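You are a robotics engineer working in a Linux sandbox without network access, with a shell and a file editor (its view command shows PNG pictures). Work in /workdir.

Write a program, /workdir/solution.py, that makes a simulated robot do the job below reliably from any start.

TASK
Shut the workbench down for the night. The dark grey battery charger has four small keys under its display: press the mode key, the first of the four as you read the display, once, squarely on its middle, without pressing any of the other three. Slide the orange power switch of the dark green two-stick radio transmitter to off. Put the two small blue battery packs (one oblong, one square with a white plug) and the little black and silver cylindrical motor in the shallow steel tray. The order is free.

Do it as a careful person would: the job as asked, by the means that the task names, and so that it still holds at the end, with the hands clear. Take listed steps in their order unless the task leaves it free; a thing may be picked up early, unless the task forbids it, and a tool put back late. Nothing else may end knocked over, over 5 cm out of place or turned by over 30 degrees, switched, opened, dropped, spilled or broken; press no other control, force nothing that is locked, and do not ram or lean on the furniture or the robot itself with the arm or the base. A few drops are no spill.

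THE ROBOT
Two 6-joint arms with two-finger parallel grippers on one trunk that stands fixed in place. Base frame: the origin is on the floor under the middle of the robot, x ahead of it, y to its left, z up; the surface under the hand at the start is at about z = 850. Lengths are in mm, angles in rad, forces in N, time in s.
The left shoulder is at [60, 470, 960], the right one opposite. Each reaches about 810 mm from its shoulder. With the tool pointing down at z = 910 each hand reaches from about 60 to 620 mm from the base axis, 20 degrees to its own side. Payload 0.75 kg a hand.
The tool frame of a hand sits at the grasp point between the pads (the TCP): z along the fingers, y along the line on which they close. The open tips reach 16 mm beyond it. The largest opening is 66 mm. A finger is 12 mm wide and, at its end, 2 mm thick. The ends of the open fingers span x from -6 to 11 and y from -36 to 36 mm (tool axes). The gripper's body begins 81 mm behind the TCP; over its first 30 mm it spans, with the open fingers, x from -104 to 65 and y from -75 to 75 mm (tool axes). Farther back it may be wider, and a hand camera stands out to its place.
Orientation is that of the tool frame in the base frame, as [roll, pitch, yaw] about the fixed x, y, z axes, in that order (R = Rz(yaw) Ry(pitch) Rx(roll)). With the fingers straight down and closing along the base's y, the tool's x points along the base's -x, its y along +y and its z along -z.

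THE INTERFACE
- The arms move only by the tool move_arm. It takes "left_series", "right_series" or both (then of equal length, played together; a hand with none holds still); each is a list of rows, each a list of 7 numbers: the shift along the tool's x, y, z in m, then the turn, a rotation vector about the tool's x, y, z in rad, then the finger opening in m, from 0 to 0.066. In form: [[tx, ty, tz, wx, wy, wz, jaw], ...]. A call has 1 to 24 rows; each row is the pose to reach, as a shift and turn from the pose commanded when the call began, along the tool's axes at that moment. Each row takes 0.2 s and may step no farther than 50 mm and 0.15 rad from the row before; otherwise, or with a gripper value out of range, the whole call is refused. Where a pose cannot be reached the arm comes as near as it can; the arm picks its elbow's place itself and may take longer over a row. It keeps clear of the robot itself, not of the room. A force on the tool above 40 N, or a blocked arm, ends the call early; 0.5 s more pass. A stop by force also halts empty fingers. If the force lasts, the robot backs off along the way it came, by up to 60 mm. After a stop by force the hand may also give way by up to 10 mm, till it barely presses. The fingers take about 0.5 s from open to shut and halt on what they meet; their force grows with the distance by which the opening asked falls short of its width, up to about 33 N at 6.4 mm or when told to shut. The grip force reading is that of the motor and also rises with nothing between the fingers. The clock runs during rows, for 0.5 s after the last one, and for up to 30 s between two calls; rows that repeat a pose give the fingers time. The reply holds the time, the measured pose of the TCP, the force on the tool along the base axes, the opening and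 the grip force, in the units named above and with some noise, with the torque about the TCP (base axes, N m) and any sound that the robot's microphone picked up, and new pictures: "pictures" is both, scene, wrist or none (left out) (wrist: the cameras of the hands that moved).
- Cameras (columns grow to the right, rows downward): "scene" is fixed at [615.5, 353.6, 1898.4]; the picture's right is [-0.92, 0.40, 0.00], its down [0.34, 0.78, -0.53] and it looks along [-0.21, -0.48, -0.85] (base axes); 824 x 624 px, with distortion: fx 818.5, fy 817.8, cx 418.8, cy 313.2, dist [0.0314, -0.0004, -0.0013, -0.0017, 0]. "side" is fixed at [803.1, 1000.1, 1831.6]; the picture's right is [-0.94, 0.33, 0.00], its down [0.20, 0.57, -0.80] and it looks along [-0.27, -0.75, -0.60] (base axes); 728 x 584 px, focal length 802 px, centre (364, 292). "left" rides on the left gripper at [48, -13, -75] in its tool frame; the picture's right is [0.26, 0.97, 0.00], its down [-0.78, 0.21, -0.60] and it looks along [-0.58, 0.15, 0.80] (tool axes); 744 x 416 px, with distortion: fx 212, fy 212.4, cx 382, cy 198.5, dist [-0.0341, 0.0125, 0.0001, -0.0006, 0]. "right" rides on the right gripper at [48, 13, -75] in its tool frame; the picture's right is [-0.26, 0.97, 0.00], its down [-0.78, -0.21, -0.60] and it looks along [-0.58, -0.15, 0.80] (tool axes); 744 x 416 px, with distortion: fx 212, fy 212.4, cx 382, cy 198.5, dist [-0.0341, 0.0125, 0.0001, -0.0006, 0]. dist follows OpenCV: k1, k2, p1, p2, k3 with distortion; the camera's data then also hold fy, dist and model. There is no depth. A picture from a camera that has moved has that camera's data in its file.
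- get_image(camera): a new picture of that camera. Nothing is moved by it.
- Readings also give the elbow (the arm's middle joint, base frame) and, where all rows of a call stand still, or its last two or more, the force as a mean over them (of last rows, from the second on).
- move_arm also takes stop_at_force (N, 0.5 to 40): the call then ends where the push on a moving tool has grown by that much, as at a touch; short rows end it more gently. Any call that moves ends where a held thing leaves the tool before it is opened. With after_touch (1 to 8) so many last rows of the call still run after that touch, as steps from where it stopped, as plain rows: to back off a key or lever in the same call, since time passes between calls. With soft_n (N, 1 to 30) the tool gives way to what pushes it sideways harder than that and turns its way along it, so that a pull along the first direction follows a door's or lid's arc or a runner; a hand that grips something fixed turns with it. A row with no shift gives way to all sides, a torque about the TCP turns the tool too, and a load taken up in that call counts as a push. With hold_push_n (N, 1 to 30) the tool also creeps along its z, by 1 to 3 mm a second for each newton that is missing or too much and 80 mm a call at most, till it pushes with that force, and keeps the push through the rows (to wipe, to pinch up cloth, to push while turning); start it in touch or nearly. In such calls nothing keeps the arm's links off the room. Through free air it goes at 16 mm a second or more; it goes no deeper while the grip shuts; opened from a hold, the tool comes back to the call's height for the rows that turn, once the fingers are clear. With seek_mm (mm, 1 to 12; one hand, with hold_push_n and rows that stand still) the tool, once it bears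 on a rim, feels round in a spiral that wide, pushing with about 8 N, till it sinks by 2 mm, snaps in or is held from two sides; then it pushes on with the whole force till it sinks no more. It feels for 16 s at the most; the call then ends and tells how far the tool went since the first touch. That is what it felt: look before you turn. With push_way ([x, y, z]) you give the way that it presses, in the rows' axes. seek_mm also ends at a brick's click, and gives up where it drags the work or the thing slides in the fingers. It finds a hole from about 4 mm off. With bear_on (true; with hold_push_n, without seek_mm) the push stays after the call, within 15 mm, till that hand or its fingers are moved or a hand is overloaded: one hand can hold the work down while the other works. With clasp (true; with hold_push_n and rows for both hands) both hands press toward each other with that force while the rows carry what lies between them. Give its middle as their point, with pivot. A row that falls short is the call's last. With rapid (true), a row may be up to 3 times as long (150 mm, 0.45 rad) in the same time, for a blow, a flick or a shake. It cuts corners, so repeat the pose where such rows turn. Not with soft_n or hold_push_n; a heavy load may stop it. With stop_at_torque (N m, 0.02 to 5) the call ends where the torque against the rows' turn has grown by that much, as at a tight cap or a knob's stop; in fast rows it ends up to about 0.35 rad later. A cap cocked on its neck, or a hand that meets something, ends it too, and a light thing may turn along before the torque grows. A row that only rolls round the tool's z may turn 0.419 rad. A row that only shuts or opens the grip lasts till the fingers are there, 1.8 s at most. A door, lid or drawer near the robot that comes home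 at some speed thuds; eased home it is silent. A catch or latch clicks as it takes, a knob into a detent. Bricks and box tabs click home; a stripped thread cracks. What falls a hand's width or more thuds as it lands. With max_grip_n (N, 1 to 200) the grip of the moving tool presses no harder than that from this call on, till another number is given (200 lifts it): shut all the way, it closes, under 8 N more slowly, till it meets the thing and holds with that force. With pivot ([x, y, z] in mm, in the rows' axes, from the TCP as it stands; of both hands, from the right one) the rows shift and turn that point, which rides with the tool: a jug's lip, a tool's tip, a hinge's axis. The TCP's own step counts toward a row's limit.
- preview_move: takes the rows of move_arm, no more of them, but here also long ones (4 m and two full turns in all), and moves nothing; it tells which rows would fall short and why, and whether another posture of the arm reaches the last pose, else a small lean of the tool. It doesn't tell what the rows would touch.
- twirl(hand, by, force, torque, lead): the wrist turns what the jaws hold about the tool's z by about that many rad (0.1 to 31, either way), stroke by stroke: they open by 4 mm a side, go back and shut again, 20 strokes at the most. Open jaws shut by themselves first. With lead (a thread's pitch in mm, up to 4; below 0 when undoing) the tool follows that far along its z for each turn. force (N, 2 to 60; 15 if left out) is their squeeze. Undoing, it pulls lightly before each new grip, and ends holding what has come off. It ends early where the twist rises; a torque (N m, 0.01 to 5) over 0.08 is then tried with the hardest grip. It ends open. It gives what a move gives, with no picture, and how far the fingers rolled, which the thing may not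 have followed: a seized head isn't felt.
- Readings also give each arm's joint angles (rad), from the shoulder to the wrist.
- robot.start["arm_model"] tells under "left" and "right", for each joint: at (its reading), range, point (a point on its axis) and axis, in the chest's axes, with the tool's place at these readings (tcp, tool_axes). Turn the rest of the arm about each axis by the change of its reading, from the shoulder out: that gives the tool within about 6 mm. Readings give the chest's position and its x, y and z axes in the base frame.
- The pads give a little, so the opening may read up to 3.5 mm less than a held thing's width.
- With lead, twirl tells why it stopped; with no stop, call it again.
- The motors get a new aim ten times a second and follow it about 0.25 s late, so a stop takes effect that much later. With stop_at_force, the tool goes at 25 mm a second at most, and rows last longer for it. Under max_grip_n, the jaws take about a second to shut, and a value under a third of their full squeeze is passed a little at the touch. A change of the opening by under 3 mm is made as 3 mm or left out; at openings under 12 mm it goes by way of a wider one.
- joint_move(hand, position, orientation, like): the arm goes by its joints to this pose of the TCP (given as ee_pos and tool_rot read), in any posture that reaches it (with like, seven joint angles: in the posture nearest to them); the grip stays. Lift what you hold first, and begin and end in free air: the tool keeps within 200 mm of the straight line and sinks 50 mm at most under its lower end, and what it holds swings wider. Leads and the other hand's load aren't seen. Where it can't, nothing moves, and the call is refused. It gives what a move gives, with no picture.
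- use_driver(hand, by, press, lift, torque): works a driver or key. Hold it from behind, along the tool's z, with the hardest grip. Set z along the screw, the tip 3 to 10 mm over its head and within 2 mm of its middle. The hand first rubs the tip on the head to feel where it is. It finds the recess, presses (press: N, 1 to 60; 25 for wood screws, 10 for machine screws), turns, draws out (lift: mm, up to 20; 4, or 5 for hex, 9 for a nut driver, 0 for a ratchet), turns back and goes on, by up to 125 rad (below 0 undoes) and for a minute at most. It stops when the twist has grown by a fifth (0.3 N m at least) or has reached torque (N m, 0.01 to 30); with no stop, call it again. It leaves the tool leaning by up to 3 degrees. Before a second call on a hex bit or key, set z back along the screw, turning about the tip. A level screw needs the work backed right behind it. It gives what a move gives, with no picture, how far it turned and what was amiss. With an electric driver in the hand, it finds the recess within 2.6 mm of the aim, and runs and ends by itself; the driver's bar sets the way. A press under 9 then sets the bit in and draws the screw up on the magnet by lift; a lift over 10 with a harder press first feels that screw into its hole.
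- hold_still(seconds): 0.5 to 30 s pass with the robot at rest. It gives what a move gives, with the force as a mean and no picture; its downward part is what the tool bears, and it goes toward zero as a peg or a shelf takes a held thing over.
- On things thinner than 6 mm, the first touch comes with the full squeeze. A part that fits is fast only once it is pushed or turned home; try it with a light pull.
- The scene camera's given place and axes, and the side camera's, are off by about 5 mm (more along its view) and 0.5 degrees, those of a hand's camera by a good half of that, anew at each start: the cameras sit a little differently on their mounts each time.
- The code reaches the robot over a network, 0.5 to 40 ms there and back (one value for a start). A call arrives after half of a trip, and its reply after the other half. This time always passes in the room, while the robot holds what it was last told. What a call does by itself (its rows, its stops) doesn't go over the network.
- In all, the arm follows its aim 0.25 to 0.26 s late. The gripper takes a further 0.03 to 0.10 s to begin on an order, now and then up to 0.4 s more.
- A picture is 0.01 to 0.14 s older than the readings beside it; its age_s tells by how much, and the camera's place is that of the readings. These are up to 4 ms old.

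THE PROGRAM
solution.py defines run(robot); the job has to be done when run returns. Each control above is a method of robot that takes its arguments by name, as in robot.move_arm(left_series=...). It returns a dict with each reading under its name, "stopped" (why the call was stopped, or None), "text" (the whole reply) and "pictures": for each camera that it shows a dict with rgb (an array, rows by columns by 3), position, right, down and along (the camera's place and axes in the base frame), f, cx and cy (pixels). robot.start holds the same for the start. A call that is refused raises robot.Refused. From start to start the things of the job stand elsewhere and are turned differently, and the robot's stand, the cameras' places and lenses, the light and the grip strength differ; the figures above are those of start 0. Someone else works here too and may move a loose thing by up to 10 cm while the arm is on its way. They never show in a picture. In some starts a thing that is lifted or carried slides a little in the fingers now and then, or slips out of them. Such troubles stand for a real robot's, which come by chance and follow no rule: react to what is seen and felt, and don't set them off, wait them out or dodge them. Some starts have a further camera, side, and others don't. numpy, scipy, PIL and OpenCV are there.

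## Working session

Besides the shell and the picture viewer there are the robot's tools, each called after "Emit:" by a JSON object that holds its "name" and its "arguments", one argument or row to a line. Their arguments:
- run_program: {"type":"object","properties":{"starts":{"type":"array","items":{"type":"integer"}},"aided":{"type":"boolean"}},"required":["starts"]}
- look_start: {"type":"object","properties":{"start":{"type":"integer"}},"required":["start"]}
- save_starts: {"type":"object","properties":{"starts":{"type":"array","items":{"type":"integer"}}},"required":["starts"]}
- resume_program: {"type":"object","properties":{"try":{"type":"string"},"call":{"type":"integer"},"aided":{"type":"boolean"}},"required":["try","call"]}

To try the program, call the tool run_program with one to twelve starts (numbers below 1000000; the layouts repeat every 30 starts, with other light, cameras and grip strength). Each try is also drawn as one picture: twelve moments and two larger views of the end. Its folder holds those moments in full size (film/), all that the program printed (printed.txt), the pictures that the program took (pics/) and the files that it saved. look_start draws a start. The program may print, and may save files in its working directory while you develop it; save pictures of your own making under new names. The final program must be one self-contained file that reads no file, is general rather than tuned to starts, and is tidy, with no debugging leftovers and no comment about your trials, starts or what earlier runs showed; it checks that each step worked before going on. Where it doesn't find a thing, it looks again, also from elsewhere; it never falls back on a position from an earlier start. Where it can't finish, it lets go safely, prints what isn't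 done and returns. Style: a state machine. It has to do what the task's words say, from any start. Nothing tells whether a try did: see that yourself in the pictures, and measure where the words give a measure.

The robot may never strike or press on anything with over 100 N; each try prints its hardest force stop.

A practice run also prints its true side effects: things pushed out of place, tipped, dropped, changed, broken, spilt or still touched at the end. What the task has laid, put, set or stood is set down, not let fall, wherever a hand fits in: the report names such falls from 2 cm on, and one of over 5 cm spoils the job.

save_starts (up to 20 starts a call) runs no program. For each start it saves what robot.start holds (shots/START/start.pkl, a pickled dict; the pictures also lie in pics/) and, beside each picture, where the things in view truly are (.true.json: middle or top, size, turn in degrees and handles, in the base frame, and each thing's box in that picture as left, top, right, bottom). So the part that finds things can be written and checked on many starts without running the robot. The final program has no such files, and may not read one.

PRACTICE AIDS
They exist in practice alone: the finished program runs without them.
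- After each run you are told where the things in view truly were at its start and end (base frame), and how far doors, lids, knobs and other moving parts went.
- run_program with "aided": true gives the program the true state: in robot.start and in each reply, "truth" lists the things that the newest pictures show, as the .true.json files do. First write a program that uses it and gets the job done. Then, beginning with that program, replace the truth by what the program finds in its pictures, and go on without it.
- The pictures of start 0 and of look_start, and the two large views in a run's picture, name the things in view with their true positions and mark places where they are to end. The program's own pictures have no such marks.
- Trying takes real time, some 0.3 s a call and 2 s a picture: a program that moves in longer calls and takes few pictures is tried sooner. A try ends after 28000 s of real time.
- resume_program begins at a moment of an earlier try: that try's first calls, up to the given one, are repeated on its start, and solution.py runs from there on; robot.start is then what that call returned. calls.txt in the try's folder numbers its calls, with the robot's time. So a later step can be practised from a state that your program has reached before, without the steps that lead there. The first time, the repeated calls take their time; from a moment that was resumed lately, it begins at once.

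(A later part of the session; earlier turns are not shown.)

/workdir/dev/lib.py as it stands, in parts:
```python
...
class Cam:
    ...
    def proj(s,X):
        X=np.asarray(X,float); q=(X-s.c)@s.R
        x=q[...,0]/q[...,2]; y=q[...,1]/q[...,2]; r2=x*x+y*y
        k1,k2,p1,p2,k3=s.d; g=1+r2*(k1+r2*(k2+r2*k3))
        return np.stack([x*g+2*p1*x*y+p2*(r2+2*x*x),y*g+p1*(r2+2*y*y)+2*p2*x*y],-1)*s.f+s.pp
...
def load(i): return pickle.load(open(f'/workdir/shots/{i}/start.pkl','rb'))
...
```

View /workdir/dev/out/z.png

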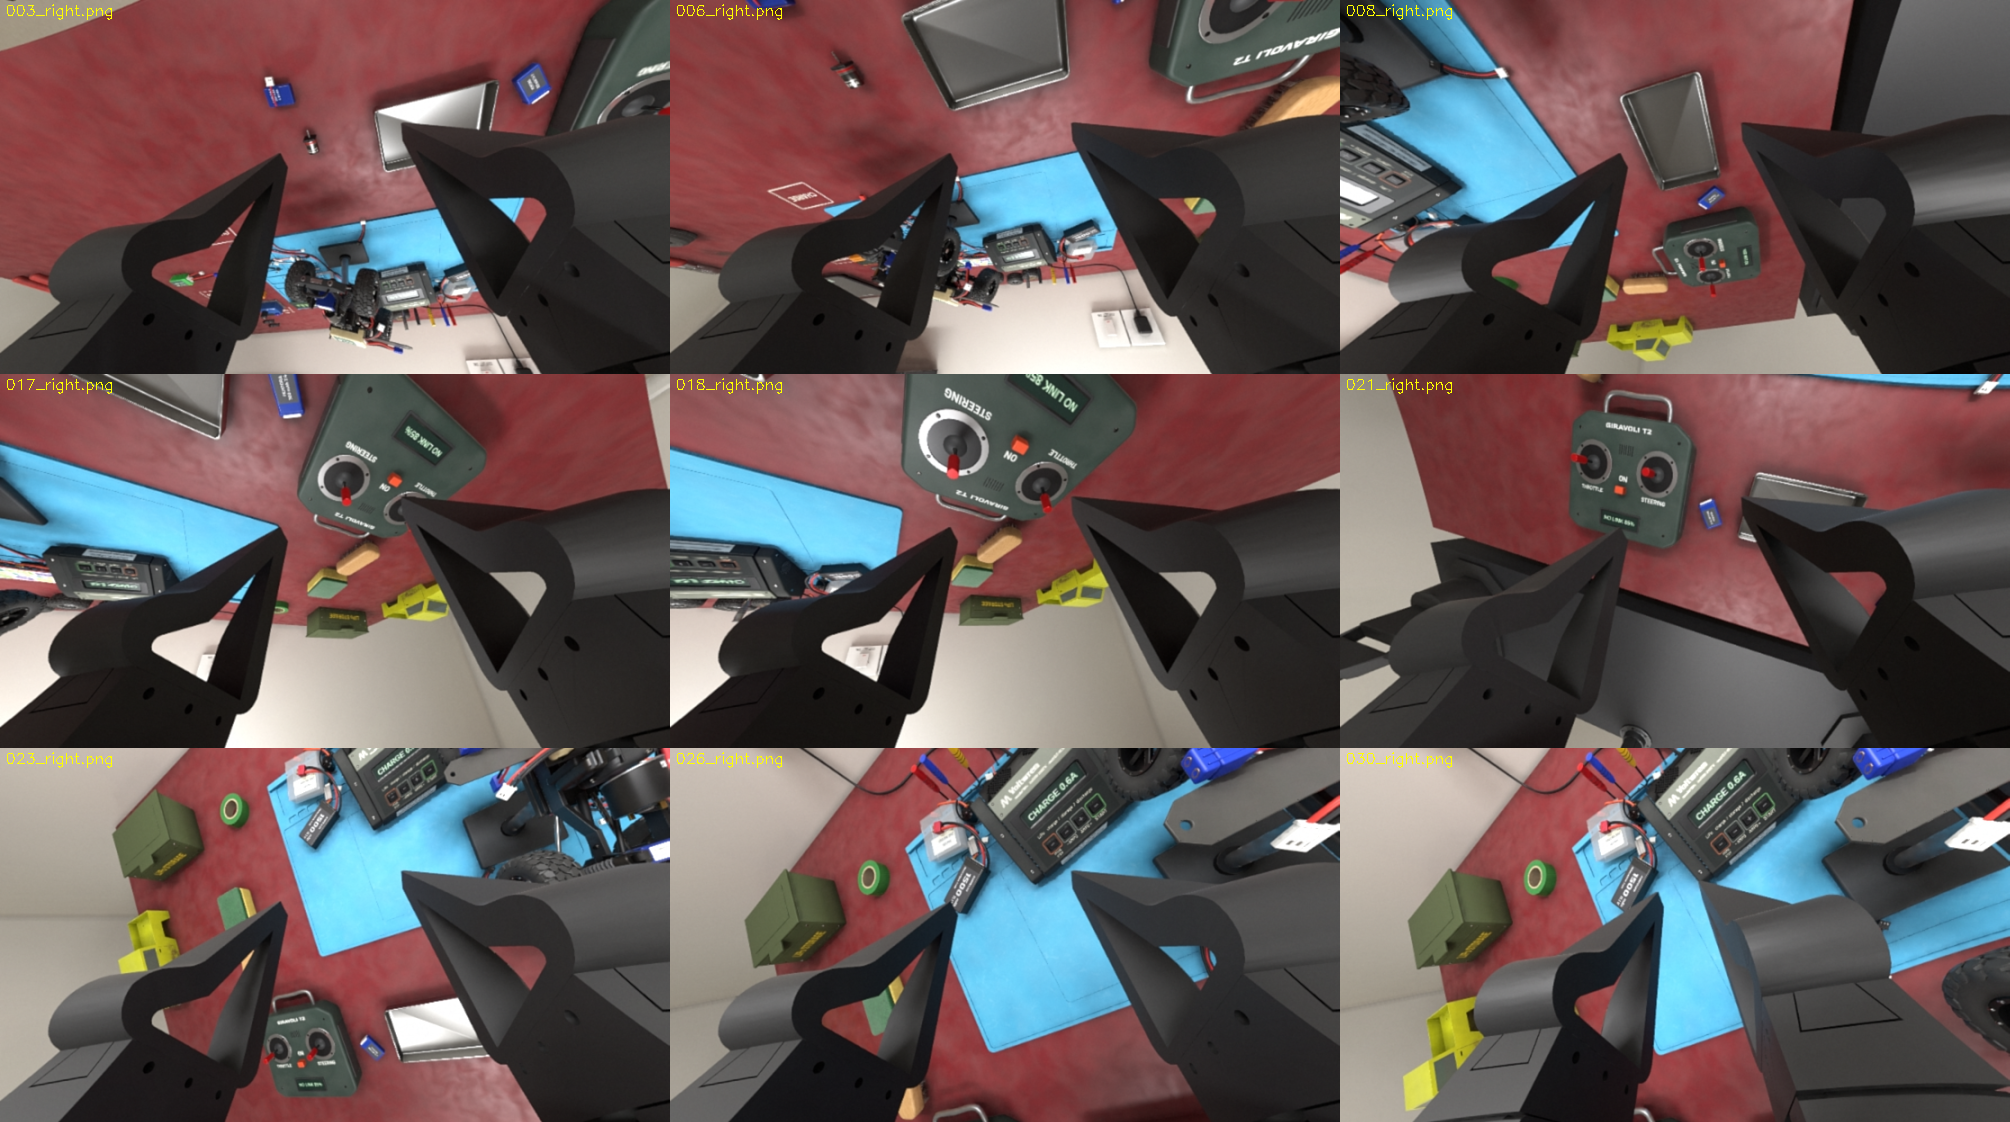

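```bash
cd /workdir/dev; cat >> lib.py <<'E'
def ortho(cam,x0,x1,y0,y1,res,z=850,img=None):
    xs=np.arange(x1,x0,-res); ys=np.arange(y1,y0,-res)
    X,Y=np.meshgrid(xs,ys,indexing='ij'); P=np.stack([X,Y,np.full_like(X,z,dtype=float)],-1)
    uv=cam.proj(P); q=(P-cam.c)@cam.R
    bad=(q[...,2]<10)|(np.hypot(q[...,0],q[...,1])>2.3*q[...,2]); uv[bad]=-10
    return cv2.remap(cam.rgb if img is None else img,uv[...,0].astype('f4'),uv[...,1].astype('f4'),cv2.INTER_CUBIC)
def show(im,name='z'): cv2.imwrite(f'/workdir/dev/out/{name}.png',im[:,:,::-1] if im.ndim==3 else im)
def grid(ims,cols):
    H=max(a.shape[0] for a in ims);W=max(a.shape[1] for a in ims)
    ims=[np.pad(a if a.ndim==3 else np.dstack([a]*3),((0,H-a.shape[0]),(0,W-a.shape[1]),(0,0))) for a in ims]
    while len(ims)%cols: ims.append(ims[0]*0)
    return np.vstack([np.hstack(ims[i:i+cols]) for i in range(0,len(ims),cols)])
E
cat > t1.py <<'E'
from lib import *
log=pickle.load(open('../runs/003_start0/log.pkl','rb'))
ims=[]
s=log[0][2]
for p in [s['pictures']['scene'],s['pictures']['side'],s['pictures']['right']]+[log[k][2]['pictures']['right'] for k in (2,3,7,8,12,16)]:
    o=ortho(Cam(p),200,850,-500,250,1.25)
    g=cv2.cvtColor(o,cv2.COLOR_RGB2GRAY).astype('f4'); g=np.log(g+8)
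    h=cv2.GaussianBlur(g,(0,0),1.2)-cv2.GaussianBlur(g,(0,0),8)
    ims.append(np.clip(128+h*1200,0,255).astype('u1'))
show(grid(ims,3))
E
python3 t1.py
```

```text
(no output)
```

View /workdir/dev/out/z.png

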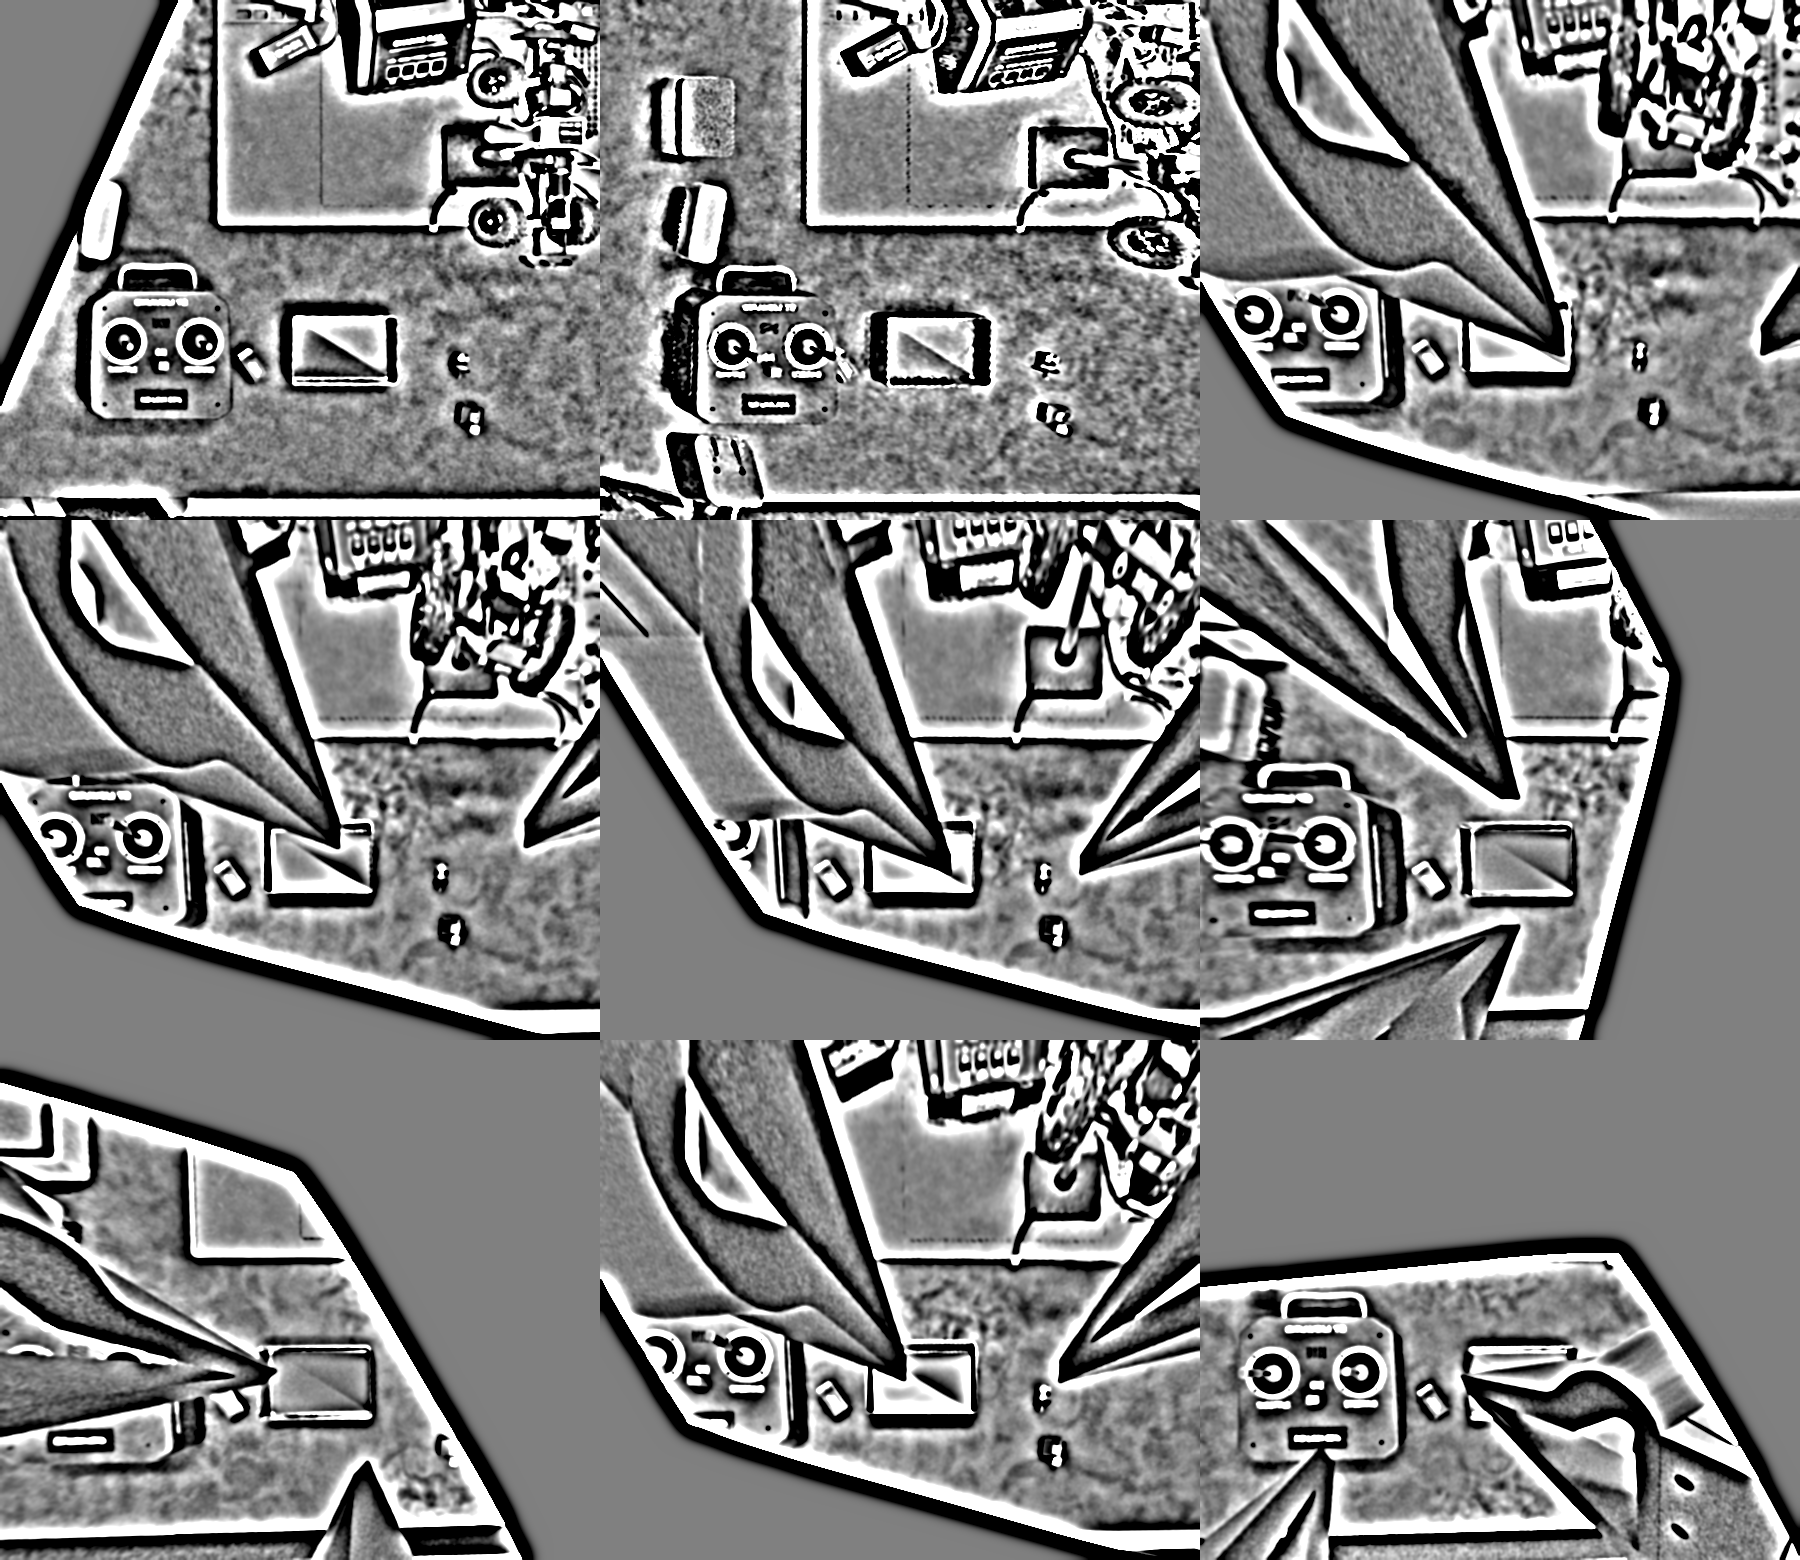

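```bash
cd /workdir/dev; cat >> lib.py <<'E'
def rotv(w): return Rot.from_rotvec(w).as_matrix()
J6=[0,1,3,4,5,6]
class Kin:
    def __init__(s,start,h):
        m=start['arm_model'][h]; s.q0=np.array(m['at'])[J6]; s.rng=np.array(m['range'])[J6]
        s.pt=np.array(m['point'])[J6]+[0,0,960]; ax=np.array(m['axis'])[J6]; s.ax=ax/np.linalg.norm(ax,axis=1,keepdims=True)
        s.T0=np.eye(4); u,_,vt=np.linalg.svd(np.array(m['tool_axes']).T); s.T0[:3,:3]=u@vt; s.T0[:3,3]=np.array(m['tcp'])+[0,0,960]
    def fk(s,q,full=False):
        T=np.eye(4); ax=[];pt=[];Ts=[]
        for a,p,d in zip(s.ax,s.pt,q-s.q0):
            ax.append(T[:3,:3]@a); pt.append(T[:3,:3]@p+T[:3,3])
            E=np.eye(4); E[:3,:3]=cv2.Rodrigues(a*d)[0]; E[:3,3]=p-E[:3,:3]@p; T=T@E; Ts.append(T)
        T=T@s.T0
        if full: return T,np.array(ax),np.array(pt)
        return T
    def jac(s,q):
        T,ax,pt=s.fk(q,True); return T,np.c_[np.cross(ax,T[:3,3]-pt),ax].T
    def ik(s,T,q):
        q=np.array(q,float)
        for _ in range(40):
            C,J=s.jac(q); e=np.r_[T[:3,3]-C[:3,3],200*Rot.from_matrix(T[:3,:3]@C[:3,:3].T).as_rotvec()]; J[3:]*=200
            if np.linalg.norm(e)<1e-3: break
            d=np.linalg.solve(J.T@J+1*np.eye(6),J.T@e); q+=d*min(1,0.3/np.abs(d).max())
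        return q,np.linalg.norm(e)
def pose(r,h):
    T=np.eye(4); T[:3,:3]=Rot.from_euler('xyz',r[h+'_tool_rot']).as_matrix(); T[:3,3]=r[h+'_ee_pos']; return T
def joints(r,h): return np.array(r[h+'_joint angles'])[J6]
def rowT(row):
    T=np.eye(4); T[:3,:3]=rotv(row[3:6]); T[:3,3]=np.array(row[:3])*1000; return T
E
cat > t2.py <<'E'
from lib import *
np.set_printoptions(precision=1,suppress=True,linewidth=170)
log=pickle.load(open('../runs/003_start0/log.pkl','rb'))
s=log[0][2]; K=Kin(s,'right'); C=pose(s,'right'); qp=joints(s,'right')
for n,kw,r in log[1:]:
    if 'right_series' not in kw: continue
    C=C@rowT(kw['right_series'][-1]); q=joints(r,'right'); T=pose(r,'right')
    qc,e=K.ik(C,q); qm,_=K.ik(T,q); _,J=K.jac(q); J[:3]/=1000
    tau=J.T@np.r_[r['right_contact_force'],r['right_ft_torque']]
    print('%5.1f'%r['t'],'fkerr',K.fk(q)[:3,3]-T[:3,3],'move',np.sign(np.round(q-qp,2)).astype(int),'meas-cmd mrad',(qm-qc)*1000,'tau',tau.round(2).tolist(),T[:3,3]-C[:3,3]); qp=q
E
python3 t2.py
```

```text
  2.5 fkerr [0.1 0.1 0.4] move [ 1  1 -1  0 -1  1] meas-cmd mrad [-2.7 -5.2  3.   1.4  9.9 -3. ] tau [-0.3, 0.98, 5.14, -0.22, 3.55, -0.02] [-2.1 -2.5  1. ]
  3.8 fkerr [-0.1 -0.4 -0.3] move [ 0  1  1  0 -1  0] meas-cmd mrad [ -5.1 -11.7   1.8   2.4  -1.9  -4.5] tau [-0.5, -1.85, -2.06, -0.19, -0.02, -0.02] [ 0.4 -1.5  3.8]
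  5.1 fkerr [ 0.   0.1 -0.1] move [ 1  1 -1  0  1  1] meas-cmd mrad [ -1.5  -5.1  13.6  -0.7 -12.4  -1.9] tau [-0.43, 1.84, 5.83, -0.2, 3.18, -0.01] [-0.1 -1.2 -1.9]
  6.5 fkerr [-0.3  0.5  0.2] move [-1  1 -1 -1 -1 -1] meas-cmd mrad [ 5.9 -7.4 16.8  3.3 -2.2  7.8] tau [-0.09, 1.88, 5.98, 0.42, 4.31, 0.04] [-4.8  0.5 -1.8]
  8.4 fkerr [ 0.1 -0.  -0.2] move [-1  0  1  1 -1 -1] meas-cmd mrad [ 5.1 21.1 -2.6 -7.2  0.5  6.6] tau [0.1, -0.14, -1.79, -0.02, -1.16, 0.01] [ 0.2  1.7 -9.9]
 10.3 fkerr [-0.1  0.1 -0.2] move [-1 -1  1  0  1 -1] meas-cmd mrad [  2.8  33.8 -10.6   2.3  -1.4   3.6] tau [-0.04, -0.12, -4.87, 0.12, -3.99, 0.03] [  2.2   3.9 -11.5]
 12.2 fkerr [-0.1 -0.5  0.2] move [ 0 -1  1 -1  0 -1] meas-cmd mrad [ 0.  29.4 -4.3  0.2 -1.8 -0.3] tau [0.26, 0.26, -3.59, -0.02, -3.14, 0.0] [  2.1   1.7 -11.4]
 16.4 fkerr [-0.4  0.2  0.2] move [0 0 0 0 0 1] meas-cmd mrad [-1.4 22.9  1.7 -1.  -0.4 -2.2] tau [-0.26, 2.27, 1.3, -0.06, -0.53, -0.02] [  1.1  -0.2 -10.4]
 18.7 fkerr [ 0.1 -0.1 -0. ] move [ 0  0 -1  0  0  1] meas-cmd mrad [-0.2 14.6  2.7 -1.5  3.4 -2.6] tau [-0.1, 1.39, 0.84, -0.02, 0.18, -0.04] [-0.2 -0.7 -7.2]
 21.0 fkerr [ 0.1 -0.   0.2] move [ 0  0  0  0 -1  1] meas-cmd mrad [ 0.6  8.1 -0.2  0.4  3.8 -7.7] tau [0.07, 1.95, 3.64, -0.06, 1.6, -0.05] [-0.5  0.1 -3.5]
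 24.7 fkerr [ 0.1 -0.2 -0.1] move [ 1 -1  1  0  1 -1] meas-cmd mrad [-4.8 26.5 -6.8  1.4 -5.5  2.4] tau [-0.17, 0.06, -4.84, -0.1, -4.01, 0.01] [ 4.7  2.1 -8.5]
 26.9 fkerr [-0.  -0.4  0. ] move [ 1  1 -1 -1 -1 -1] meas-cmd mrad [-3.1 -8.3  9.7 -3.4  8.7  2.7] tau [-0.83, 2.41, 6.73, -0.0, 5.33, 0.05] [-0.1 -4.5  0.7]
 28.0 fkerr [-0.1  0.5 -0.3] move [ 1  1 -1 -1 -1  1] meas-cmd mrad [-2.4 -8.  15.8 -1.  -1.9 -0.9] tau [-1.18, 3.69, 7.47, -0.01, 6.18, 0.0] [ 0.2 -2.9 -0.9]
 31.1 fkerr [-0.1  0.1  0. ] move [-1 -1  1  1 -1 -1] meas-cmd mrad [  5.8  37.3 -15.1 -10.   10.7   5.7] tau [0.56, -1.01, -6.24, -0.04, -4.53, -0.02] [  1.4   3.8 -15.3]
 33.6 fkerr [-0.1 -0.2  0.2] move [-1 -1  1  1 -1 -1] meas-cmd mrad [  5.9  36.8  -7.3 -12.2   4.3   7.4] tau [0.82, 1.81, -1.67, 0.19, -2.41, 0.0] [  1.8   3.8 -17.3]
 35.1 fkerr [-0.1 -0.1 -0.5] move [-1  0 -1 -1  1  1] meas-cmd mrad [ 3.4 -7.9 12.8  3.4 -5.5 -1.4] tau [-0.23, 3.51, 6.89, 0.56, 4.51, -0.01] [-2.8  0.7 -0.2]
 36.9 fkerr [ 0.2 -0.5 -0.1] move [-1  1 -1 -1 -1  1] meas-cmd mrad [ 1.2 -6.9  5.   9.   8.3 -9.1] tau [-0.27, 2.5, 5.97, 0.58, 5.17, 0.03] [-3.3  0.2  0.8]
 38.2 fkerr [-0.2  0.  -0.2] move [-1  1 -1 -1 -1  1] meas-cmd mrad [ 1.9  5.2 -7.1 14.1  3.7 -7.7] tau [-2.56, 2.43, 4.87, 0.06, 5.45, 0.11] [-1.3  3.2 -2.1]
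 39.1 fkerr [-0.1  0.3 -0.7] move [ 0  1  1 -1  0  1] meas-cmd mrad [  1.3  36.8 -18.3  12.3   9.6  -6.1] tau [2.84, -2.5, -4.67, 0.21, -4.96, -0.01] [  0.5   3.3 -19.7]
 40.9 fkerr [-0.1 -0.1 -0.2] move [ 0  0  1 -1 -1  0] meas-cmd mrad [ 1.9 40.7 -6.6  5.7  1.4 -3.7] tau [2.47, -1.37, -4.52, 0.22, -5.4, 0.01] [  1.    3.2 -25.8]
 42.6 fkerr [-0.1  0.3 -0.2] move [0 0 0 0 0 0] meas-cmd mrad [ 1.4 36.7 -6.7  5.5  3.6 -2.9] tau [-1.16, 4.65, 3.97, 0.45, 2.35, 0.04] [  0.8   2.5 -23.2]
 43.8 fkerr [-0.  -0.3  0.4] move [ 0  0  1  0 -1  1] meas-cmd mrad [  0.9  38.3  12.8   4.  -10.3   2.3] tau [0.16, 2.14, 2.26, 0.3, 1.53, -0.05] [  1.1   2.7 -30.7]
```

```bash
cd /workdir; cat > dev/base2.py <<'E'
import numpy as np, cv2, pickle, time
from scipy.spatial.transform import Rotation as Rot
np.set_printoptions(precision=1,suppress=True,linewidth=170)
D=np.radians
def rotv(w): return Rot.from_rotvec(w).as_matrix()
def frame(p,yaw=0,tilt=0,roll=0):
    T=np.eye(4); T[:3,:3]=rotv([0,0,D(yaw)])@rotv([0,-D(tilt),0])@np.diag([-1.,1,-1])@rotv([0,0,D(roll)]); T[:3,3]=p; return T
E
sed -n '/^J6=/,$p' dev/lib.py >> dev/base2.py; cat >> dev/base2.py <<'E'
class Arm:
    def __init__(s,robot,h,log):
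        s.robot=robot; s.h=h; s.log=log; s.K=Kin(robot.start,h); s.r=robot.start; s.C=pose(s.r,h); s.qc=joints(s.r,h); s.jaw=66
    def call(s,name,**kw):
        r=getattr(s.robot,name)(**kw)
        if s.h+'_ee_pos' in r: s.r=r
        if r['stopped'] and 'commanded pose is now' in r['stopped']: s.C=pose(r,s.h); s.qc=s.q()
        s.log.append((name,kw,r,s.qc.copy()))
        if r['stopped']: print('STOP',r['stopped'])
        return r
    def q(s): return s.K.ik(pose(s.r,s.h),joints(s.r,s.h))[0]
    def play(s,qs,**kw):
        for i in range(0,len(qs),24):
            rows=[]; Ci=np.linalg.inv(s.C)
            for q in qs[i:i+24]:
                T=s.K.fk(q); X=Ci@T; rows.append([*map(float,X[:3,3]/1000),*map(float,Rot.from_matrix(X[:3,:3]).as_rotvec()),s.jaw/1000])
            s.C=T; s.qc=q.copy()
            r=s.call('move_arm',**{s.h+'_series':rows},**(kw if i+24>=len(qs) else {}))
        return r
    def line(s,q1,q0=None):
        q0=s.qc if q0 is None else q0
        n=1
        while True:
            qs=[q0+(q1-q0)*k/n for k in range(n+1)]; Ts=[s.K.fk(q) for q in qs]
            if all(np.linalg.norm(a[:3,3]-b[:3,3])<40 and Rot.from_matrix(a[:3,:3].T@b[:3,:3]).magnitude()<0.14 for a,b in zip(Ts,Ts[1:])): return qs[1:]
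            n+=1
    def solve(s,T):
        b=np.arctan2(T[1,3]-s.K.pt[0,1],T[0,3]-60); best=None
        for q6 in (-2,0,2):
            q,e=s.K.ik(T,[b*s.K.ax[0,2],0.3,1.3,0,1.4,q6])
            q[5]=(q[5]+np.pi)%(2*np.pi)-np.pi
            if e<0.5 and (q>s.K.rng[:,0]).all() and (q<s.K.rng[:,1]).all() and q[2]>0.5 and abs(q[3])<1.6: return q
    def go(s,T,**kw):
        q=s.solve(T)
        if q is None: print('unreachable',T[:3,3]); return
        return s.play(s.line(q)+[q],**kw)
    def rep(s,tag,qt=None):
        qt=s.qc if qt is None else qt
        print('%-10s t %.1f'%(tag,s.r['t']),'dq',(s.q()-qt)*1000,'dp',pose(s.r,s.h)[:3,3]-s.K.fk(qt)[:3,3],'F',s.r[s.h+'_contact_force'])
E
cat > dev/ex2.py <<'E'
def run(robot):
    log=[('start',{},robot.start,None)]; R=Arm(robot,'right',log); L=Arm(robot,'left',log)
    try:
        L.go(frame([300,470,1150]))
        print(robot.preview_move(right_series=[[0,0,0.5,0,0,0,0.066]])['text'])
        print(robot.preview_move(right_series=[[0,0,0.0,0,0,0,0.066]])['text'])
        T=frame([400,-200,1000]); r=R.call('joint_move',hand='right',position=[400,-200,1000],orientation=Rot.from_matrix(T[:3,:3]).as_euler('xyz').tolist())
        print(r['text'])
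        R.C=T; R.qc=R.solve(T); q0=R.qc.copy(); R.rep('jm')
        for sg in (1,-1):
            dq=np.array([1,1,-1,1,1,1])*0.08*sg
            R.play(R.line(q0+dq)+[q0+dq]); R.rep('away'); R.play(R.line(q0)+[q0],pictures='wrist'); R.rep('back%d'%sg)
            for t in (0.5,0.5,1,2,4,8,16):
                t0=time.time(); R.call('hold_still',seconds=t); R.rep('hold %.1f'%(time.time()-t0))
            R.call('get_image',camera='right')
        for per,dec in ((1,0.8),(2,0.7),(2,0.8)):
          for sg in (1,-1):
            dq=np.array([1,1,-1,1,1,1])*0.08*sg
            R.play(R.line(q0+dq)+[q0+dq]);R.play(R.line(q0)+[q0]); R.rep('back%d'%sg)
            a=np.array([.012,.04,-.03,.02,.02,.012])
            qs=[q0+a*(-dec)**k for k in range(22//per) for _ in range(per)]+[q0]
            R.play(qs,pictures='wrist'); R.rep('dither%d'%per)
        for sg in (1,-1,1):
            for k in range(10):
                R.play([R.qc+sg*np.array([.003,.007,-.005,.004,.004,.003])]*1); R.rep('step%d'%sg,q0)
    finally:
        pickle.dump(log,open('log.pkl','wb'))
E
cat dev/base2.py dev/ex2.py > solution.py
```

```text
(no output)
```

Emit:
{"name": "run_program", "arguments": {
  "starts": [0]
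}}

```text
start 0: the program ran to its end; ended at 144 s after 72 calls; force stops 0; side effects: none; picture: runs/004_start0/film.png
truly, at the start (base frame, mm): charger mode key middle [759.0, -212.0, 883.0], slid to -0.0 (shut 0.0, open 1.0); radio power switch middle [406.0, 71.0, 892.0], slid to 10.0 (shut 0.0, open 10.0); flat battery pack middle [332.0, -319.0, 856.0], turned 83.0 degrees; steel parts tray top [420.0, -159.0, 852.0], turned -90.0 degrees; small battery pack middle [398.0, -51.0, 855.0], turned -146.0 degrees; brushless motor middle [403.0, -307.0, 858.0], turned 85.0 degrees; charger minus key middle [761.0, -230.0, 883.0], slid to -0.0 (shut 0.0, open 1.0); charger plus key middle [764.0, -248.0, 883.0], slid to -0.0 (shut 0.0, open 1.0); charger start key middle [766.0, -265.0, 883.0], slid to -0.0 (shut 0.0, open 1.0); steering tie rod middle [566.0, -332.0, 957.0], turned to -0.0 degrees (shut 0.0, open 30.0); front right wheel middle [581.0, -280.0, 966.0], turned to -0.0 degrees (shut 0.0, open 360.0); steel parts tray middle [420.0, -159.0, 860.0], turned -90.0 degrees; front left wheel middle [581.0, -382.0, 938.0], turned to -0.0 degrees (shut 0.0, open 360.0); pickup body shell middle [689.0, 455.0, 888.0], turned -90.0 degrees; cream pack balance plug middle [656.0, -276.0, 988.0], turned -35.0 degrees; balance wire middle [660.0, -293.0, 996.0]
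truly, at the end (base frame, mm): charger mode key middle [759.0, -212.0, 883.0], slid to -0.0 (shut 0.0, open 1.0); radio power switch middle [406.0, 71.0, 892.0], slid to 10.0 (shut 0.0, open 10.0); flat battery pack middle [332.0, -319.0, 856.0], turned 83.0 degrees; steel parts tray top [420.0, -159.0, 852.0], turned -90.0 degrees; small battery pack middle [398.0, -51.0, 855.0], turned -146.0 degrees; brushless motor middle [403.0, -307.0, 858.0], turned 85.0 degrees; charger minus key middle [761.0, -230.0, 883.0], slid to -0.0 (shut 0.0, open 1.0); charger plus key middle [764.0, -248.0, 883.0], slid to -0.0 (shut 0.0, open 1.0); charger start key middle [766.0, -265.0, 883.0], slid to -0.0 (shut 0.0, open 1.0); steel parts tray middle [420.0, -159.0, 860.0], turned -90.0 degrees; front right wheel middle [581.0, -280.0, 966.0], turned to -0.0 degrees (shut 0.0, open 360.0); steering stick middle [434.0, 25.0, 913.0], turned to 0.0 degrees (shut 0.0, open 25.0); steering tie rod middle [566.0, -332.0, 957.0], turned to -0.0 degrees (shut 0.0, open 30.0); light kit lead middle [593.0, -285.0, 859.0], turned -90.0 degrees; front left wheel middle [581.0, -382.0, 938.0], turned to -0.0 degrees (shut 0.0, open 360.0); cream pack balance plug middle [656.0, -276.0, 988.0], turned -35.0 degrees
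truly, parts that move: charger mode key slides from 0 (shut) to 1 (open) mm: -0 at the start, -0 to -0 on the way, -0 at the end; radio power switch slides from 0 (shut) to 10 (open) mm: 10 at the start, 10 to 10 on the way, 10 at the end; charger minus key slides from 0 (shut) to 1 (open) mm: -0 at the start, -0 to -0 on the way, -0 at the end; charger plus key slides from 0 (shut) to 1 (open) mm: -0 at the start, -0 to -0 on the way, -0 at the end; charger start key slides from 0 (shut) to 1 (open) mm: -0 at the start, -0 to -0 on the way, -0 at the end; steering tie rod turns from 0 (shut) to 30 (open) degrees: -0 at the start, -0 to -0 on the way, -0 at the end; front right wheel turns from 0 (shut) to 360 (open) degrees: -0 at the start, -0 to -0 on the way, -0 at the end; front left wheel turns from 0 (shut) to 360 (open) degrees: -0 at the start, -0 to -0 on the way, -0 at the end
-14.3, -12.1, -6.4]
step1      t 127.3 dq [ 20.8  53.4 -28.   22.3  28.9  18.4] dp [ -6.5  12.1 -14.9] F [-8.6, -7.5, -0.8]
step1      t 128.0 dq [ 23.6  60.6 -27.4  25.4  27.7  21.7] dp [ -7.5  13.7 -18.2] F [-10.8, -10.5, -4.3]
step1      t 128.7 dq [ 27.7  66.2 -31.2  27.4  31.   25.4] dp [ -8.6  15.6 -19.5] F [-11.9, -10.8, -3.8]
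step1      t 129.4 dq [ 27.2  73.4 -35.2  38.8  36.4  25.6] dp [ -9.9  17.2 -21.4] F [-13.8, -13.0, -5.4]
step-1     t 130.2 dq [ 27.2  73.9 -36.2  38.8  37.   25.7] dp [ -9.8  17.3 -21.3] F [-8.8, -6.9, -2.8]
step-1     t 130.9 dq [ 27.5  74.1 -37.   30.8  37.7  24.6] dp [ -8.8  16.2 -21.2] F [-6.1, -4.2, -1.6]
step-1     t 131.6 dq [ 24.3  73.6 -36.1  29.6  33.1  21.7] dp [ -7.2  15.4 -21.3] F [5.4, 6.6, 3.6]
step-1     t 132.3 dq [ 20.4  74.  -36.1  27.1  33.3  18. ] dp [ -5.8  13.7 -21.5] F [5.1, 6.0, 0.8]
step-1     t 133.0 dq [ 17.7  74.8 -30.2  22.2  23.9  15.7] dp [ -4.1  12.3 -23.7] F [13.8, 12.7, 3.2]
step-1     t 133.7 dq [ 15.4  74.  -27.   15.6  21.7  14.1] dp [ -2.9  10.3 -24.3] F [16.5, 15.4, 3.2]
step-1     t 134.4 dq [ 10.8  66.6 -22.   14.5  18.4   9.7] dp [ -2.    8.1 -22.5] F [17.1, 14.6, 3.7]
step-1     t 135.1 dq [  7.5  58.5 -17.8  12.2  13.7   4.7] dp [ -1.    6.5 -20.2] F [16.5, 13.9, 3.5]
step-1     t 135.8 dq [  5.5  54.2 -14.5   8.2  11.4   2.3] dp [ -0.3   4.9 -19.3] F [16.1, 14.9, 3.2]
step-1     t 136.6 dq [ 2.9 48.6 -9.9  2.1  8.3  0.5] dp [  0.7   2.7 -18.2] F [11.3, 10.4, -0.8]
step1      t 137.3 dq [ 2.7 48.4 -9.6  2.1  8.2  0.3] dp [  0.7   2.6 -18.2] F [14.6, 10.6, 2.7]
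step1      t 138.0 dq [  4.1  47.7 -10.    7.3   7.6   1.1] dp [ -0.2   4.  -17.8] F [5.0, 3.6, -3.4]
step1      t 138.7 dq [ 5.7 47.4 -9.5 10.8  8.5  2.3] dp [ -1.3   4.9 -17.8] F [-1.4, -2.2, -4.6]
step1      t 139.4 dq [ 10.5  47.5 -10.6  11.1   9.5   7.1] dp [ -2.6   6.6 -17.5] F [0.2, -1.3, -1.0]
step1      t 140.1 dq [ 14.1  48.  -17.   15.8  19.3  10.2] dp [ -4.5   8.3 -15.8] F [-12.8, -11.7, -6.7]
step1      t 140.8 dq [ 15.9  48.8 -19.1  23.2  19.9  13.2] dp [ -5.6  10.3 -15.5] F [-11.7, -9.2, -3.9]
step1      t 141.5 dq [ 19.   52.5 -22.9  24.4  24.2  16.3] dp [ -6.5  11.6 -16. ] F [-14.7, -11.7, -6.5]
step1      t 142.3 dq [ 21.6  60.4 -28.8  26.9  28.1  19.5] dp [ -6.9  13.4 -17.7] F [-13.0, -11.7, -5.5]
step1      t 143.0 dq [ 26.1  69.7 -32.8  29.3  29.9  23.6] dp [ -7.9  15.8 -20.6] F [-14.1, -13.0, -5.2]
step1      t 143.7 dq [ 30.3  76.4 -40.7  31.3  36.2  27.5] dp [ -8.7  18.  -21.2] F [-14.8, -13.7, -6.5]
```

```bash
cd /workdir; cat $(ls -d runs/* | tail -1)/printed.txt
```

```text
every row is in reach
every row is in reach
t: 2.6
left_ee_pos: [303.4, 470.0, 1149.6]
left_tool_rot: [3.142, -0.002, -3.142]
left_contact_force: [10.1, 1.4, 7.0]
left_ft_torque: [0.05, -0.39, -0.03]
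left_opening: 65.9
left_grip_force: 0.1
left_joint angles: [0.0, -0.339, 0.0, 1.616, 0.0, 1.866, 0.0]
left_elbow: [17.0, 470.0, 1263.0]
right_ee_pos: [396.8, -203.9, 995.4]
right_tool_rot: [-3.129, -0.017, -3.14]
right_contact_force: [-13.3, -10.9, -4.3]
right_ft_torque: [-0.26, 0.31, 0.02]
right_opening: 65.9
right_grip_force: 0.1
right_joint angles: [0.668, 0.265, 0.0, 1.435, 0.002, 1.463, 0.665]
right_elbow: [167.0, -386.0, 1234.0]
chest position: [0.1, 0.1, 960.0]
chest axes: [[1.0, 0.0, 0.0], [0.0, 1.0, 0.0], [0.0, 0.0, 1.0]]
jm         t 2.6 dq [-2.8 -0.5 16.3  0.6  5.3 -4.5] dp [-3.2 -3.9 -4.6] F [-13.3, -10.9, -4.3]
away       t 3.8 dq [-3.   2.7 14.3 -3.4 -5.4 -4.3] dp [-0.2 -3.  -5.3] F [-14.1, -12.9, -5.7]
back1      t 4.9 dq [ 2.7 39.7  4.4  3.   2.2  2.2] dp [ -1.3   1.2 -18.5] F [16.0, 14.4, 3.5]
hold 1.5   t 5.9 dq [ 2.5 39.5  4.7  2.9  2.1  2. ] dp [ -1.3   1.1 -18.5] F [15.2, 13.3, 2.5]
hold 2.5   t 6.9 dq [ 2.3 38.8  5.7  2.9  1.8  1.8] dp [ -1.4   0.9 -18.5] F [13.9, 12.4, 2.6]
hold 2.4   t 8.4 dq [ 1.9 37.4  7.5  3.1  0.   1.4] dp [ -1.4   0.7 -18.4] F [13.3, 10.4, 2.3]
hold 3.6   t 10.9 dq [ 1.5 37.3  6.9  3.1  0.7  1.1] dp [ -1.3   0.6 -18.2] F [10.7, 10.2, 1.0]
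hold 7.7   t 15.4 dq [ 2.  35.7  7.5  1.   0.7  0.9] dp [ -1.3   0.3 -17.7] F [9.3, 7.2, 0.6]
hold 11.8  t 23.9 dq [ 1.2 31.6  9.9  1.3 -0.4  1.2] dp [ -1.5  -0.2 -16.6] F [5.9, 6.1, -0.7]
hold 22.1  t 40.5 dq [ 0.1 27.2 10.2  1.3 -2.7  0.2] dp [ -1.   -0.4 -14.8] F [3.7, 3.3, -0.6]
away       t 41.6 dq [ 5.5 37.   7.2  1.4 -5.2  5.5] dp [ -0.7   2.7 -18.1] F [15.8, 12.1, 2.7]
back-1     t 42.7 dq [-0.4  4.4 17.5 -2.1 -7.5 -0.6] dp [-1.6 -2.  -7.1] F [-14.3, -12.6, -6.4]
hold 1.6   t 43.7 dq [-0.1  5.  16.  -2.1 -6.5 -0.3] dp [-1.5 -1.8 -6.9] F [-13.6, -10.7, -4.6]
hold 1.4   t 44.7 dq [-0.6  4.8 15.9 -0.5 -7.5 -1. ] dp [-1.4 -1.6 -6.8] F [-11.7, -10.4, -4.9]
hold 2.2   t 46.2 dq [-0.4  5.3 14.1 -0.5 -6.3 -2. ] dp [-1.3 -1.4 -6.5] F [-10.5, -9.3, -4.0]
hold 4.3   t 48.7 dq [-0.   6.2 12.5 -0.5 -5.5 -1.6] dp [-1.2 -1.1 -6.4] F [-9.3, -7.9, -3.0]
hold 5.7   t 53.2 dq [ 0.4  7.1 11.2 -0.5 -5.1 -1.2] dp [-1.1 -0.8 -6.4] F [-7.0, -5.9, -0.2]
hold 12.3  t 61.7 dq [ 1.2  7.8 11.1 -0.5 -5.8 -0.3] dp [-1.2 -0.4 -6.7] F [-4.2, -3.8, -0.3]
hold 19.1  t 78.2 dq [ 1.5 11.6  8.6  0.4 -2.7 -0.2] dp [-1.3 -0.1 -7.6] F [-2.3, -2.4, 0.8]
back1      t 80.4 dq [ 2.4 40.5  4.8  0.2 -0.7  0.3] dp [ -0.5   1.  -19. ] F [16.2, 14.4, 2.9]
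dither1    t 85.5 dq [ 1.  31.6  6.4 -0.7  0.7 -2.9] dp [ -0.7  -0.2 -15.6] F [1.9, 2.1, -2.6]
back-1     t 87.8 dq [ -5.2  -2.9  25.7  -3.7 -13.6  -4.1] dp [-0.9 -4.5 -6.4] F [-14.2, -11.7, -6.6]
dither1    t 92.9 dq [-0.3 21.7  5.8 -0.5  3.5 -2.1] dp [ -0.9  -1.  -11.1] F [-1.7, -1.6, -1.5]
back1      t 95.1 dq [ 1.4 41.2  2.5 -0.2  3.7 -0.7] dp [ -0.4   0.4 -18.6] F [17.2, 13.8, 3.8]
dither2    t 100.2 dq [-1.8 19.7  3.3 -0.7  4.4  1.7] dp [-0.2 -1.3 -9.5] F [-4.5, -4.1, -4.6]
back-1     t 102.5 dq [-2.5  5.1 11.5 -3.3 -5.1 -5.8] dp [-0.1 -2.3 -5.6] F [-13.6, -11.9, -6.2]
dither2    t 107.6 dq [ 0.4 21.4  6.9  1.3  1.5  3.6] dp [ -1.2  -0.4 -11.3] F [2.0, 2.0, -1.3]
back1      t 109.8 dq [ 1.8 45.3 -6.7  0.9  6.8  2.8] dp [  0.7   1.8 -17.7] F [16.2, 14.0, 3.4]
dither2    t 115.0 dq [-0.  23.2  5.6  0.9  2.3 -3.9] dp [ -0.9  -0.5 -11.7] F [-2.2, -1.2, -4.1]
back-1     t 117.2 dq [ 0.6  5.8 11.1 -5.6 -3.6 -2.3] dp [-0.8 -1.7 -5.8] F [-14.0, -12.4, -5.8]
dither2    t 122.3 dq [-1.1 24.3  5.4 -0.1  3.5 -3. ] dp [ -0.6  -1.1 -12.1] F [-6.8, -5.5, -6.3]
step1      t 123.0 dq [-0.3 24.3  4.7  0.8  3.6 -2.2] dp [ -0.8  -0.6 -11.9] F [-4.9, -4.5, -3.7]
step1      t 123.8 dq [ 3.1 24.   5.1  2.4  2.2  1. ] dp [ -1.8   0.9 -11.9] F [-3.1, -2.9, -0.4]
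step1      t 124.5 dq [ 5.8 25.   0.3  9.4  8.2  2.8] dp [ -3.4   2.9 -10.9] F [-10.2, -8.7, -4.5]
step1      t 125.2 dq [ 9.7 32.7 -9.3 11.2 15.2  6.5] dp [ -3.8   5.2 -11.4] F [-14.0, -12.6, -6.8]
step1      t 125.9 dq [ 13.2  43.3 -19.1  19.   23.6  11.1] dp [ -5.    8.2 -13.1] F [-15.0, -11.8, -6.9]
step1      t 126.6 dq [ 15.9  52.1 -26.4  20.8  27.2  14.7] dp [ -5.   10.2 -14.8] F [-14.3, -12.1, -6.4]
step1      t 127.3 dq [ 20.8  53.4 -28.   22.3  28.9  18.4] dp [ -6.5  12.1 -14.9] F [-8.6, -7.5, -0.8]
step1      t 128.0 dq [ 23.6  60.6 -27.4  25.4  27.7  21.7] dp [ -7.5  13.7 -18.2] F [-10.8, -10.5, -4.3]
step1      t 128.7 dq [ 27.7  66.2 -31.2  27.4  31.   25.4] dp [ -8.6  15.6 -19.5] F [-11.9, -10.8, -3.8]
step1      t 129.4 dq [ 27.2  73.4 -35.2  38.8  36.4  25.6] dp [ -9.9  17.2 -21.4] F [-13.8, -13.0, -5.4]
step-1     t 130.2 dq [ 27.2  73.9 -36.2  38.8  37.   25.7] dp [ -9.8  17.3 -21.3] F [-8.8, -6.9, -2.8]
step-1     t 130.9 dq [ 27.5  74.1 -37.   30.8  37.7  24.6] dp [ -8.8  16.2 -21.2] F [-6.1, -4.2, -1.6]
step-1     t 131.6 dq [ 24.3  73.6 -36.1  29.6  33.1  21.7] dp [ -7.2  15.4 -21.3] F [5.4, 6.6, 3.6]
step-1     t 132.3 dq [ 20.4  74.  -36.1  27.1  33.3  18. ] dp [ -5.8  13.7 -21.5] F [5.1, 6.0, 0.8]
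step-1     t 133.0 dq [ 17.7  74.8 -30.2  22.2  23.9  15.7] dp [ -4.1  12.3 -23.7] F [13.8, 12.7, 3.2]
step-1     t 133.7 dq [ 15.4  74.  -27.   15.6  21.7  14.1] dp [ -2.9  10.3 -24.3] F [16.5, 15.4, 3.2]
step-1     t 134.4 dq [ 10.8  66.6 -22.   14.5  18.4   9.7] dp [ -2.    8.1 -22.5] F [17.1, 14.6, 3.7]
step-1     t 135.1 dq [  7.5  58.5 -17.8  12.2  13.7   4.7] dp [ -1.    6.5 -20.2] F [16.5, 13.9, 3.5]
step-1     t 135.8 dq [  5.5  54.2 -14.5   8.2  11.4   2.3] dp [ -0.3   4.9 -19.3] F [16.1, 14.9, 3.2]
step-1     t 136.6 dq [ 2.9 48.6 -9.9  2.1  8.3  0.5] dp [  0.7   2.7 -18.2] F [11.3, 10.4, -0.8]
step1      t 137.3 dq [ 2.7 48.4 -9.6  2.1  8.2  0.3] dp [  0.7   2.6 -18.2] F [14.6, 10.6, 2.7]
step1      t 138.0 dq [  4.1  47.7 -10.    7.3   7.6   1.1] dp [ -0.2   4.  -17.8] F [5.0, 3.6, -3.4]
step1      t 138.7 dq [ 5.7 47.4 -9.5 10.8  8.5  2.3] dp [ -1.3   4.9 -17.8] F [-1.4, -2.2, -4.6]
step1      t 139.4 dq [ 10.5  47.5 -10.6  11.1   9.5   7.1] dp [ -2.6   6.6 -17.5] F [0.2, -1.3, -1.0]
step1      t 140.1 dq [ 14.1  48.  -17.   15.8  19.3  10.2] dp [ -4.5   8.3 -15.8] F [-12.8, -11.7, -6.7]
step1      t 140.8 dq [ 15.9  48.8 -19.1  23.2  19.9  13.2] dp [ -5.6  10.3 -15.5] F [-11.7, -9.2, -3.9]
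step1      t 141.5 dq [ 19.   52.5 -22.9  24.4  24.2  16.3] dp [ -6.5  11.6 -16. ] F [-14.7, -11.7, -6.5]
step1      t 142.3 dq [ 21.6  60.4 -28.8  26.9  28.1  19.5] dp [ -6.9  13.4 -17.7] F [-13.0, -11.7, -5.5]
step1      t 143.0 dq [ 26.1  69.7 -32.8  29.3  29.9  23.6] dp [ -7.9  15.8 -20.6] F [-14.1, -13.0, -5.2]
step1      t 143.7 dq [ 30.3  76.4 -40.7  31.3  36.2  27.5] dp [ -8.7  18.  -21.2] F [-14.8, -13.7, -6.5]
```

```bash
cd /workdir; cat > dev/ex3.py <<'E'
def run(robot):
    log=[('start',{},robot.start,None)]; R=Arm(robot,'right',log); L=Arm(robot,'left',log)
    sw=np.array([t for t in robot.start['truth'] if t['name']=='radio power switch'][0]['centre'])
    rng=np.random.default_rng(int(sw.sum()))
    try:
        L.go(frame([300,470,1150]))
        def tour(A,pts):
            for p,y,t in pts:
                for ro in (0,):
                    T=frame(p,np.degrees(np.arctan2(p[1]-A.K.pt[0,1],p[0]-60)),t,y)
                    A.go(T,pictures='wrist')
        def z(x,y,lo): return max(lo,1005) if abs(y-sw[1])<190 else lo
        pts=[]
        for k,ro in enumerate([0,0,0,30,30,60,90,90,120,150,120,60,30,0,0,-30,-60,-90,-90,-120,-150,-120,-60,0]):
            x=rng.uniform(290,410); y=rng.uniform(-380,-50); t=rng.choice([0,0,15,25])
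            pts.append(([x,y,z(x,y,rng.choice([945,970,1020,1080]))],ro,t))
        pts=[([340,-250,1080],0,0),([340,-250,1000],0,0)]+pts
        tour(R,pts)
        for j in (44,22,0,66):
            R.jaw=j; R.play([R.qc]*4,pictures='wrist')
        R.go(frame([300,-470,1150]))
        pts=[]
        for k,ro in enumerate([0,0,30,60,90,120,150,90,30,0,-30,-60,-90,-120,-150,-90,0]):
            x=rng.uniform(290,400); y=rng.uniform(20,250); t=rng.choice([0,0,15,25])
            pts.append(([x,y,rng.choice([1005,1020,1080])],ro,t))
        L.go(frame([300,200,1120]))
        tour(L,pts)
        for j in (44,22,0,66):
            L.jaw=j; L.play([L.qc]*4,pictures='wrist')
        L.go(frame([300,470,1150]),pictures='scene')
    finally:
        pickle.dump(log,open('log.pkl','wb'))
E
cat dev/base2.py dev/ex3.py > solution.py
```

```text
(no output)
```

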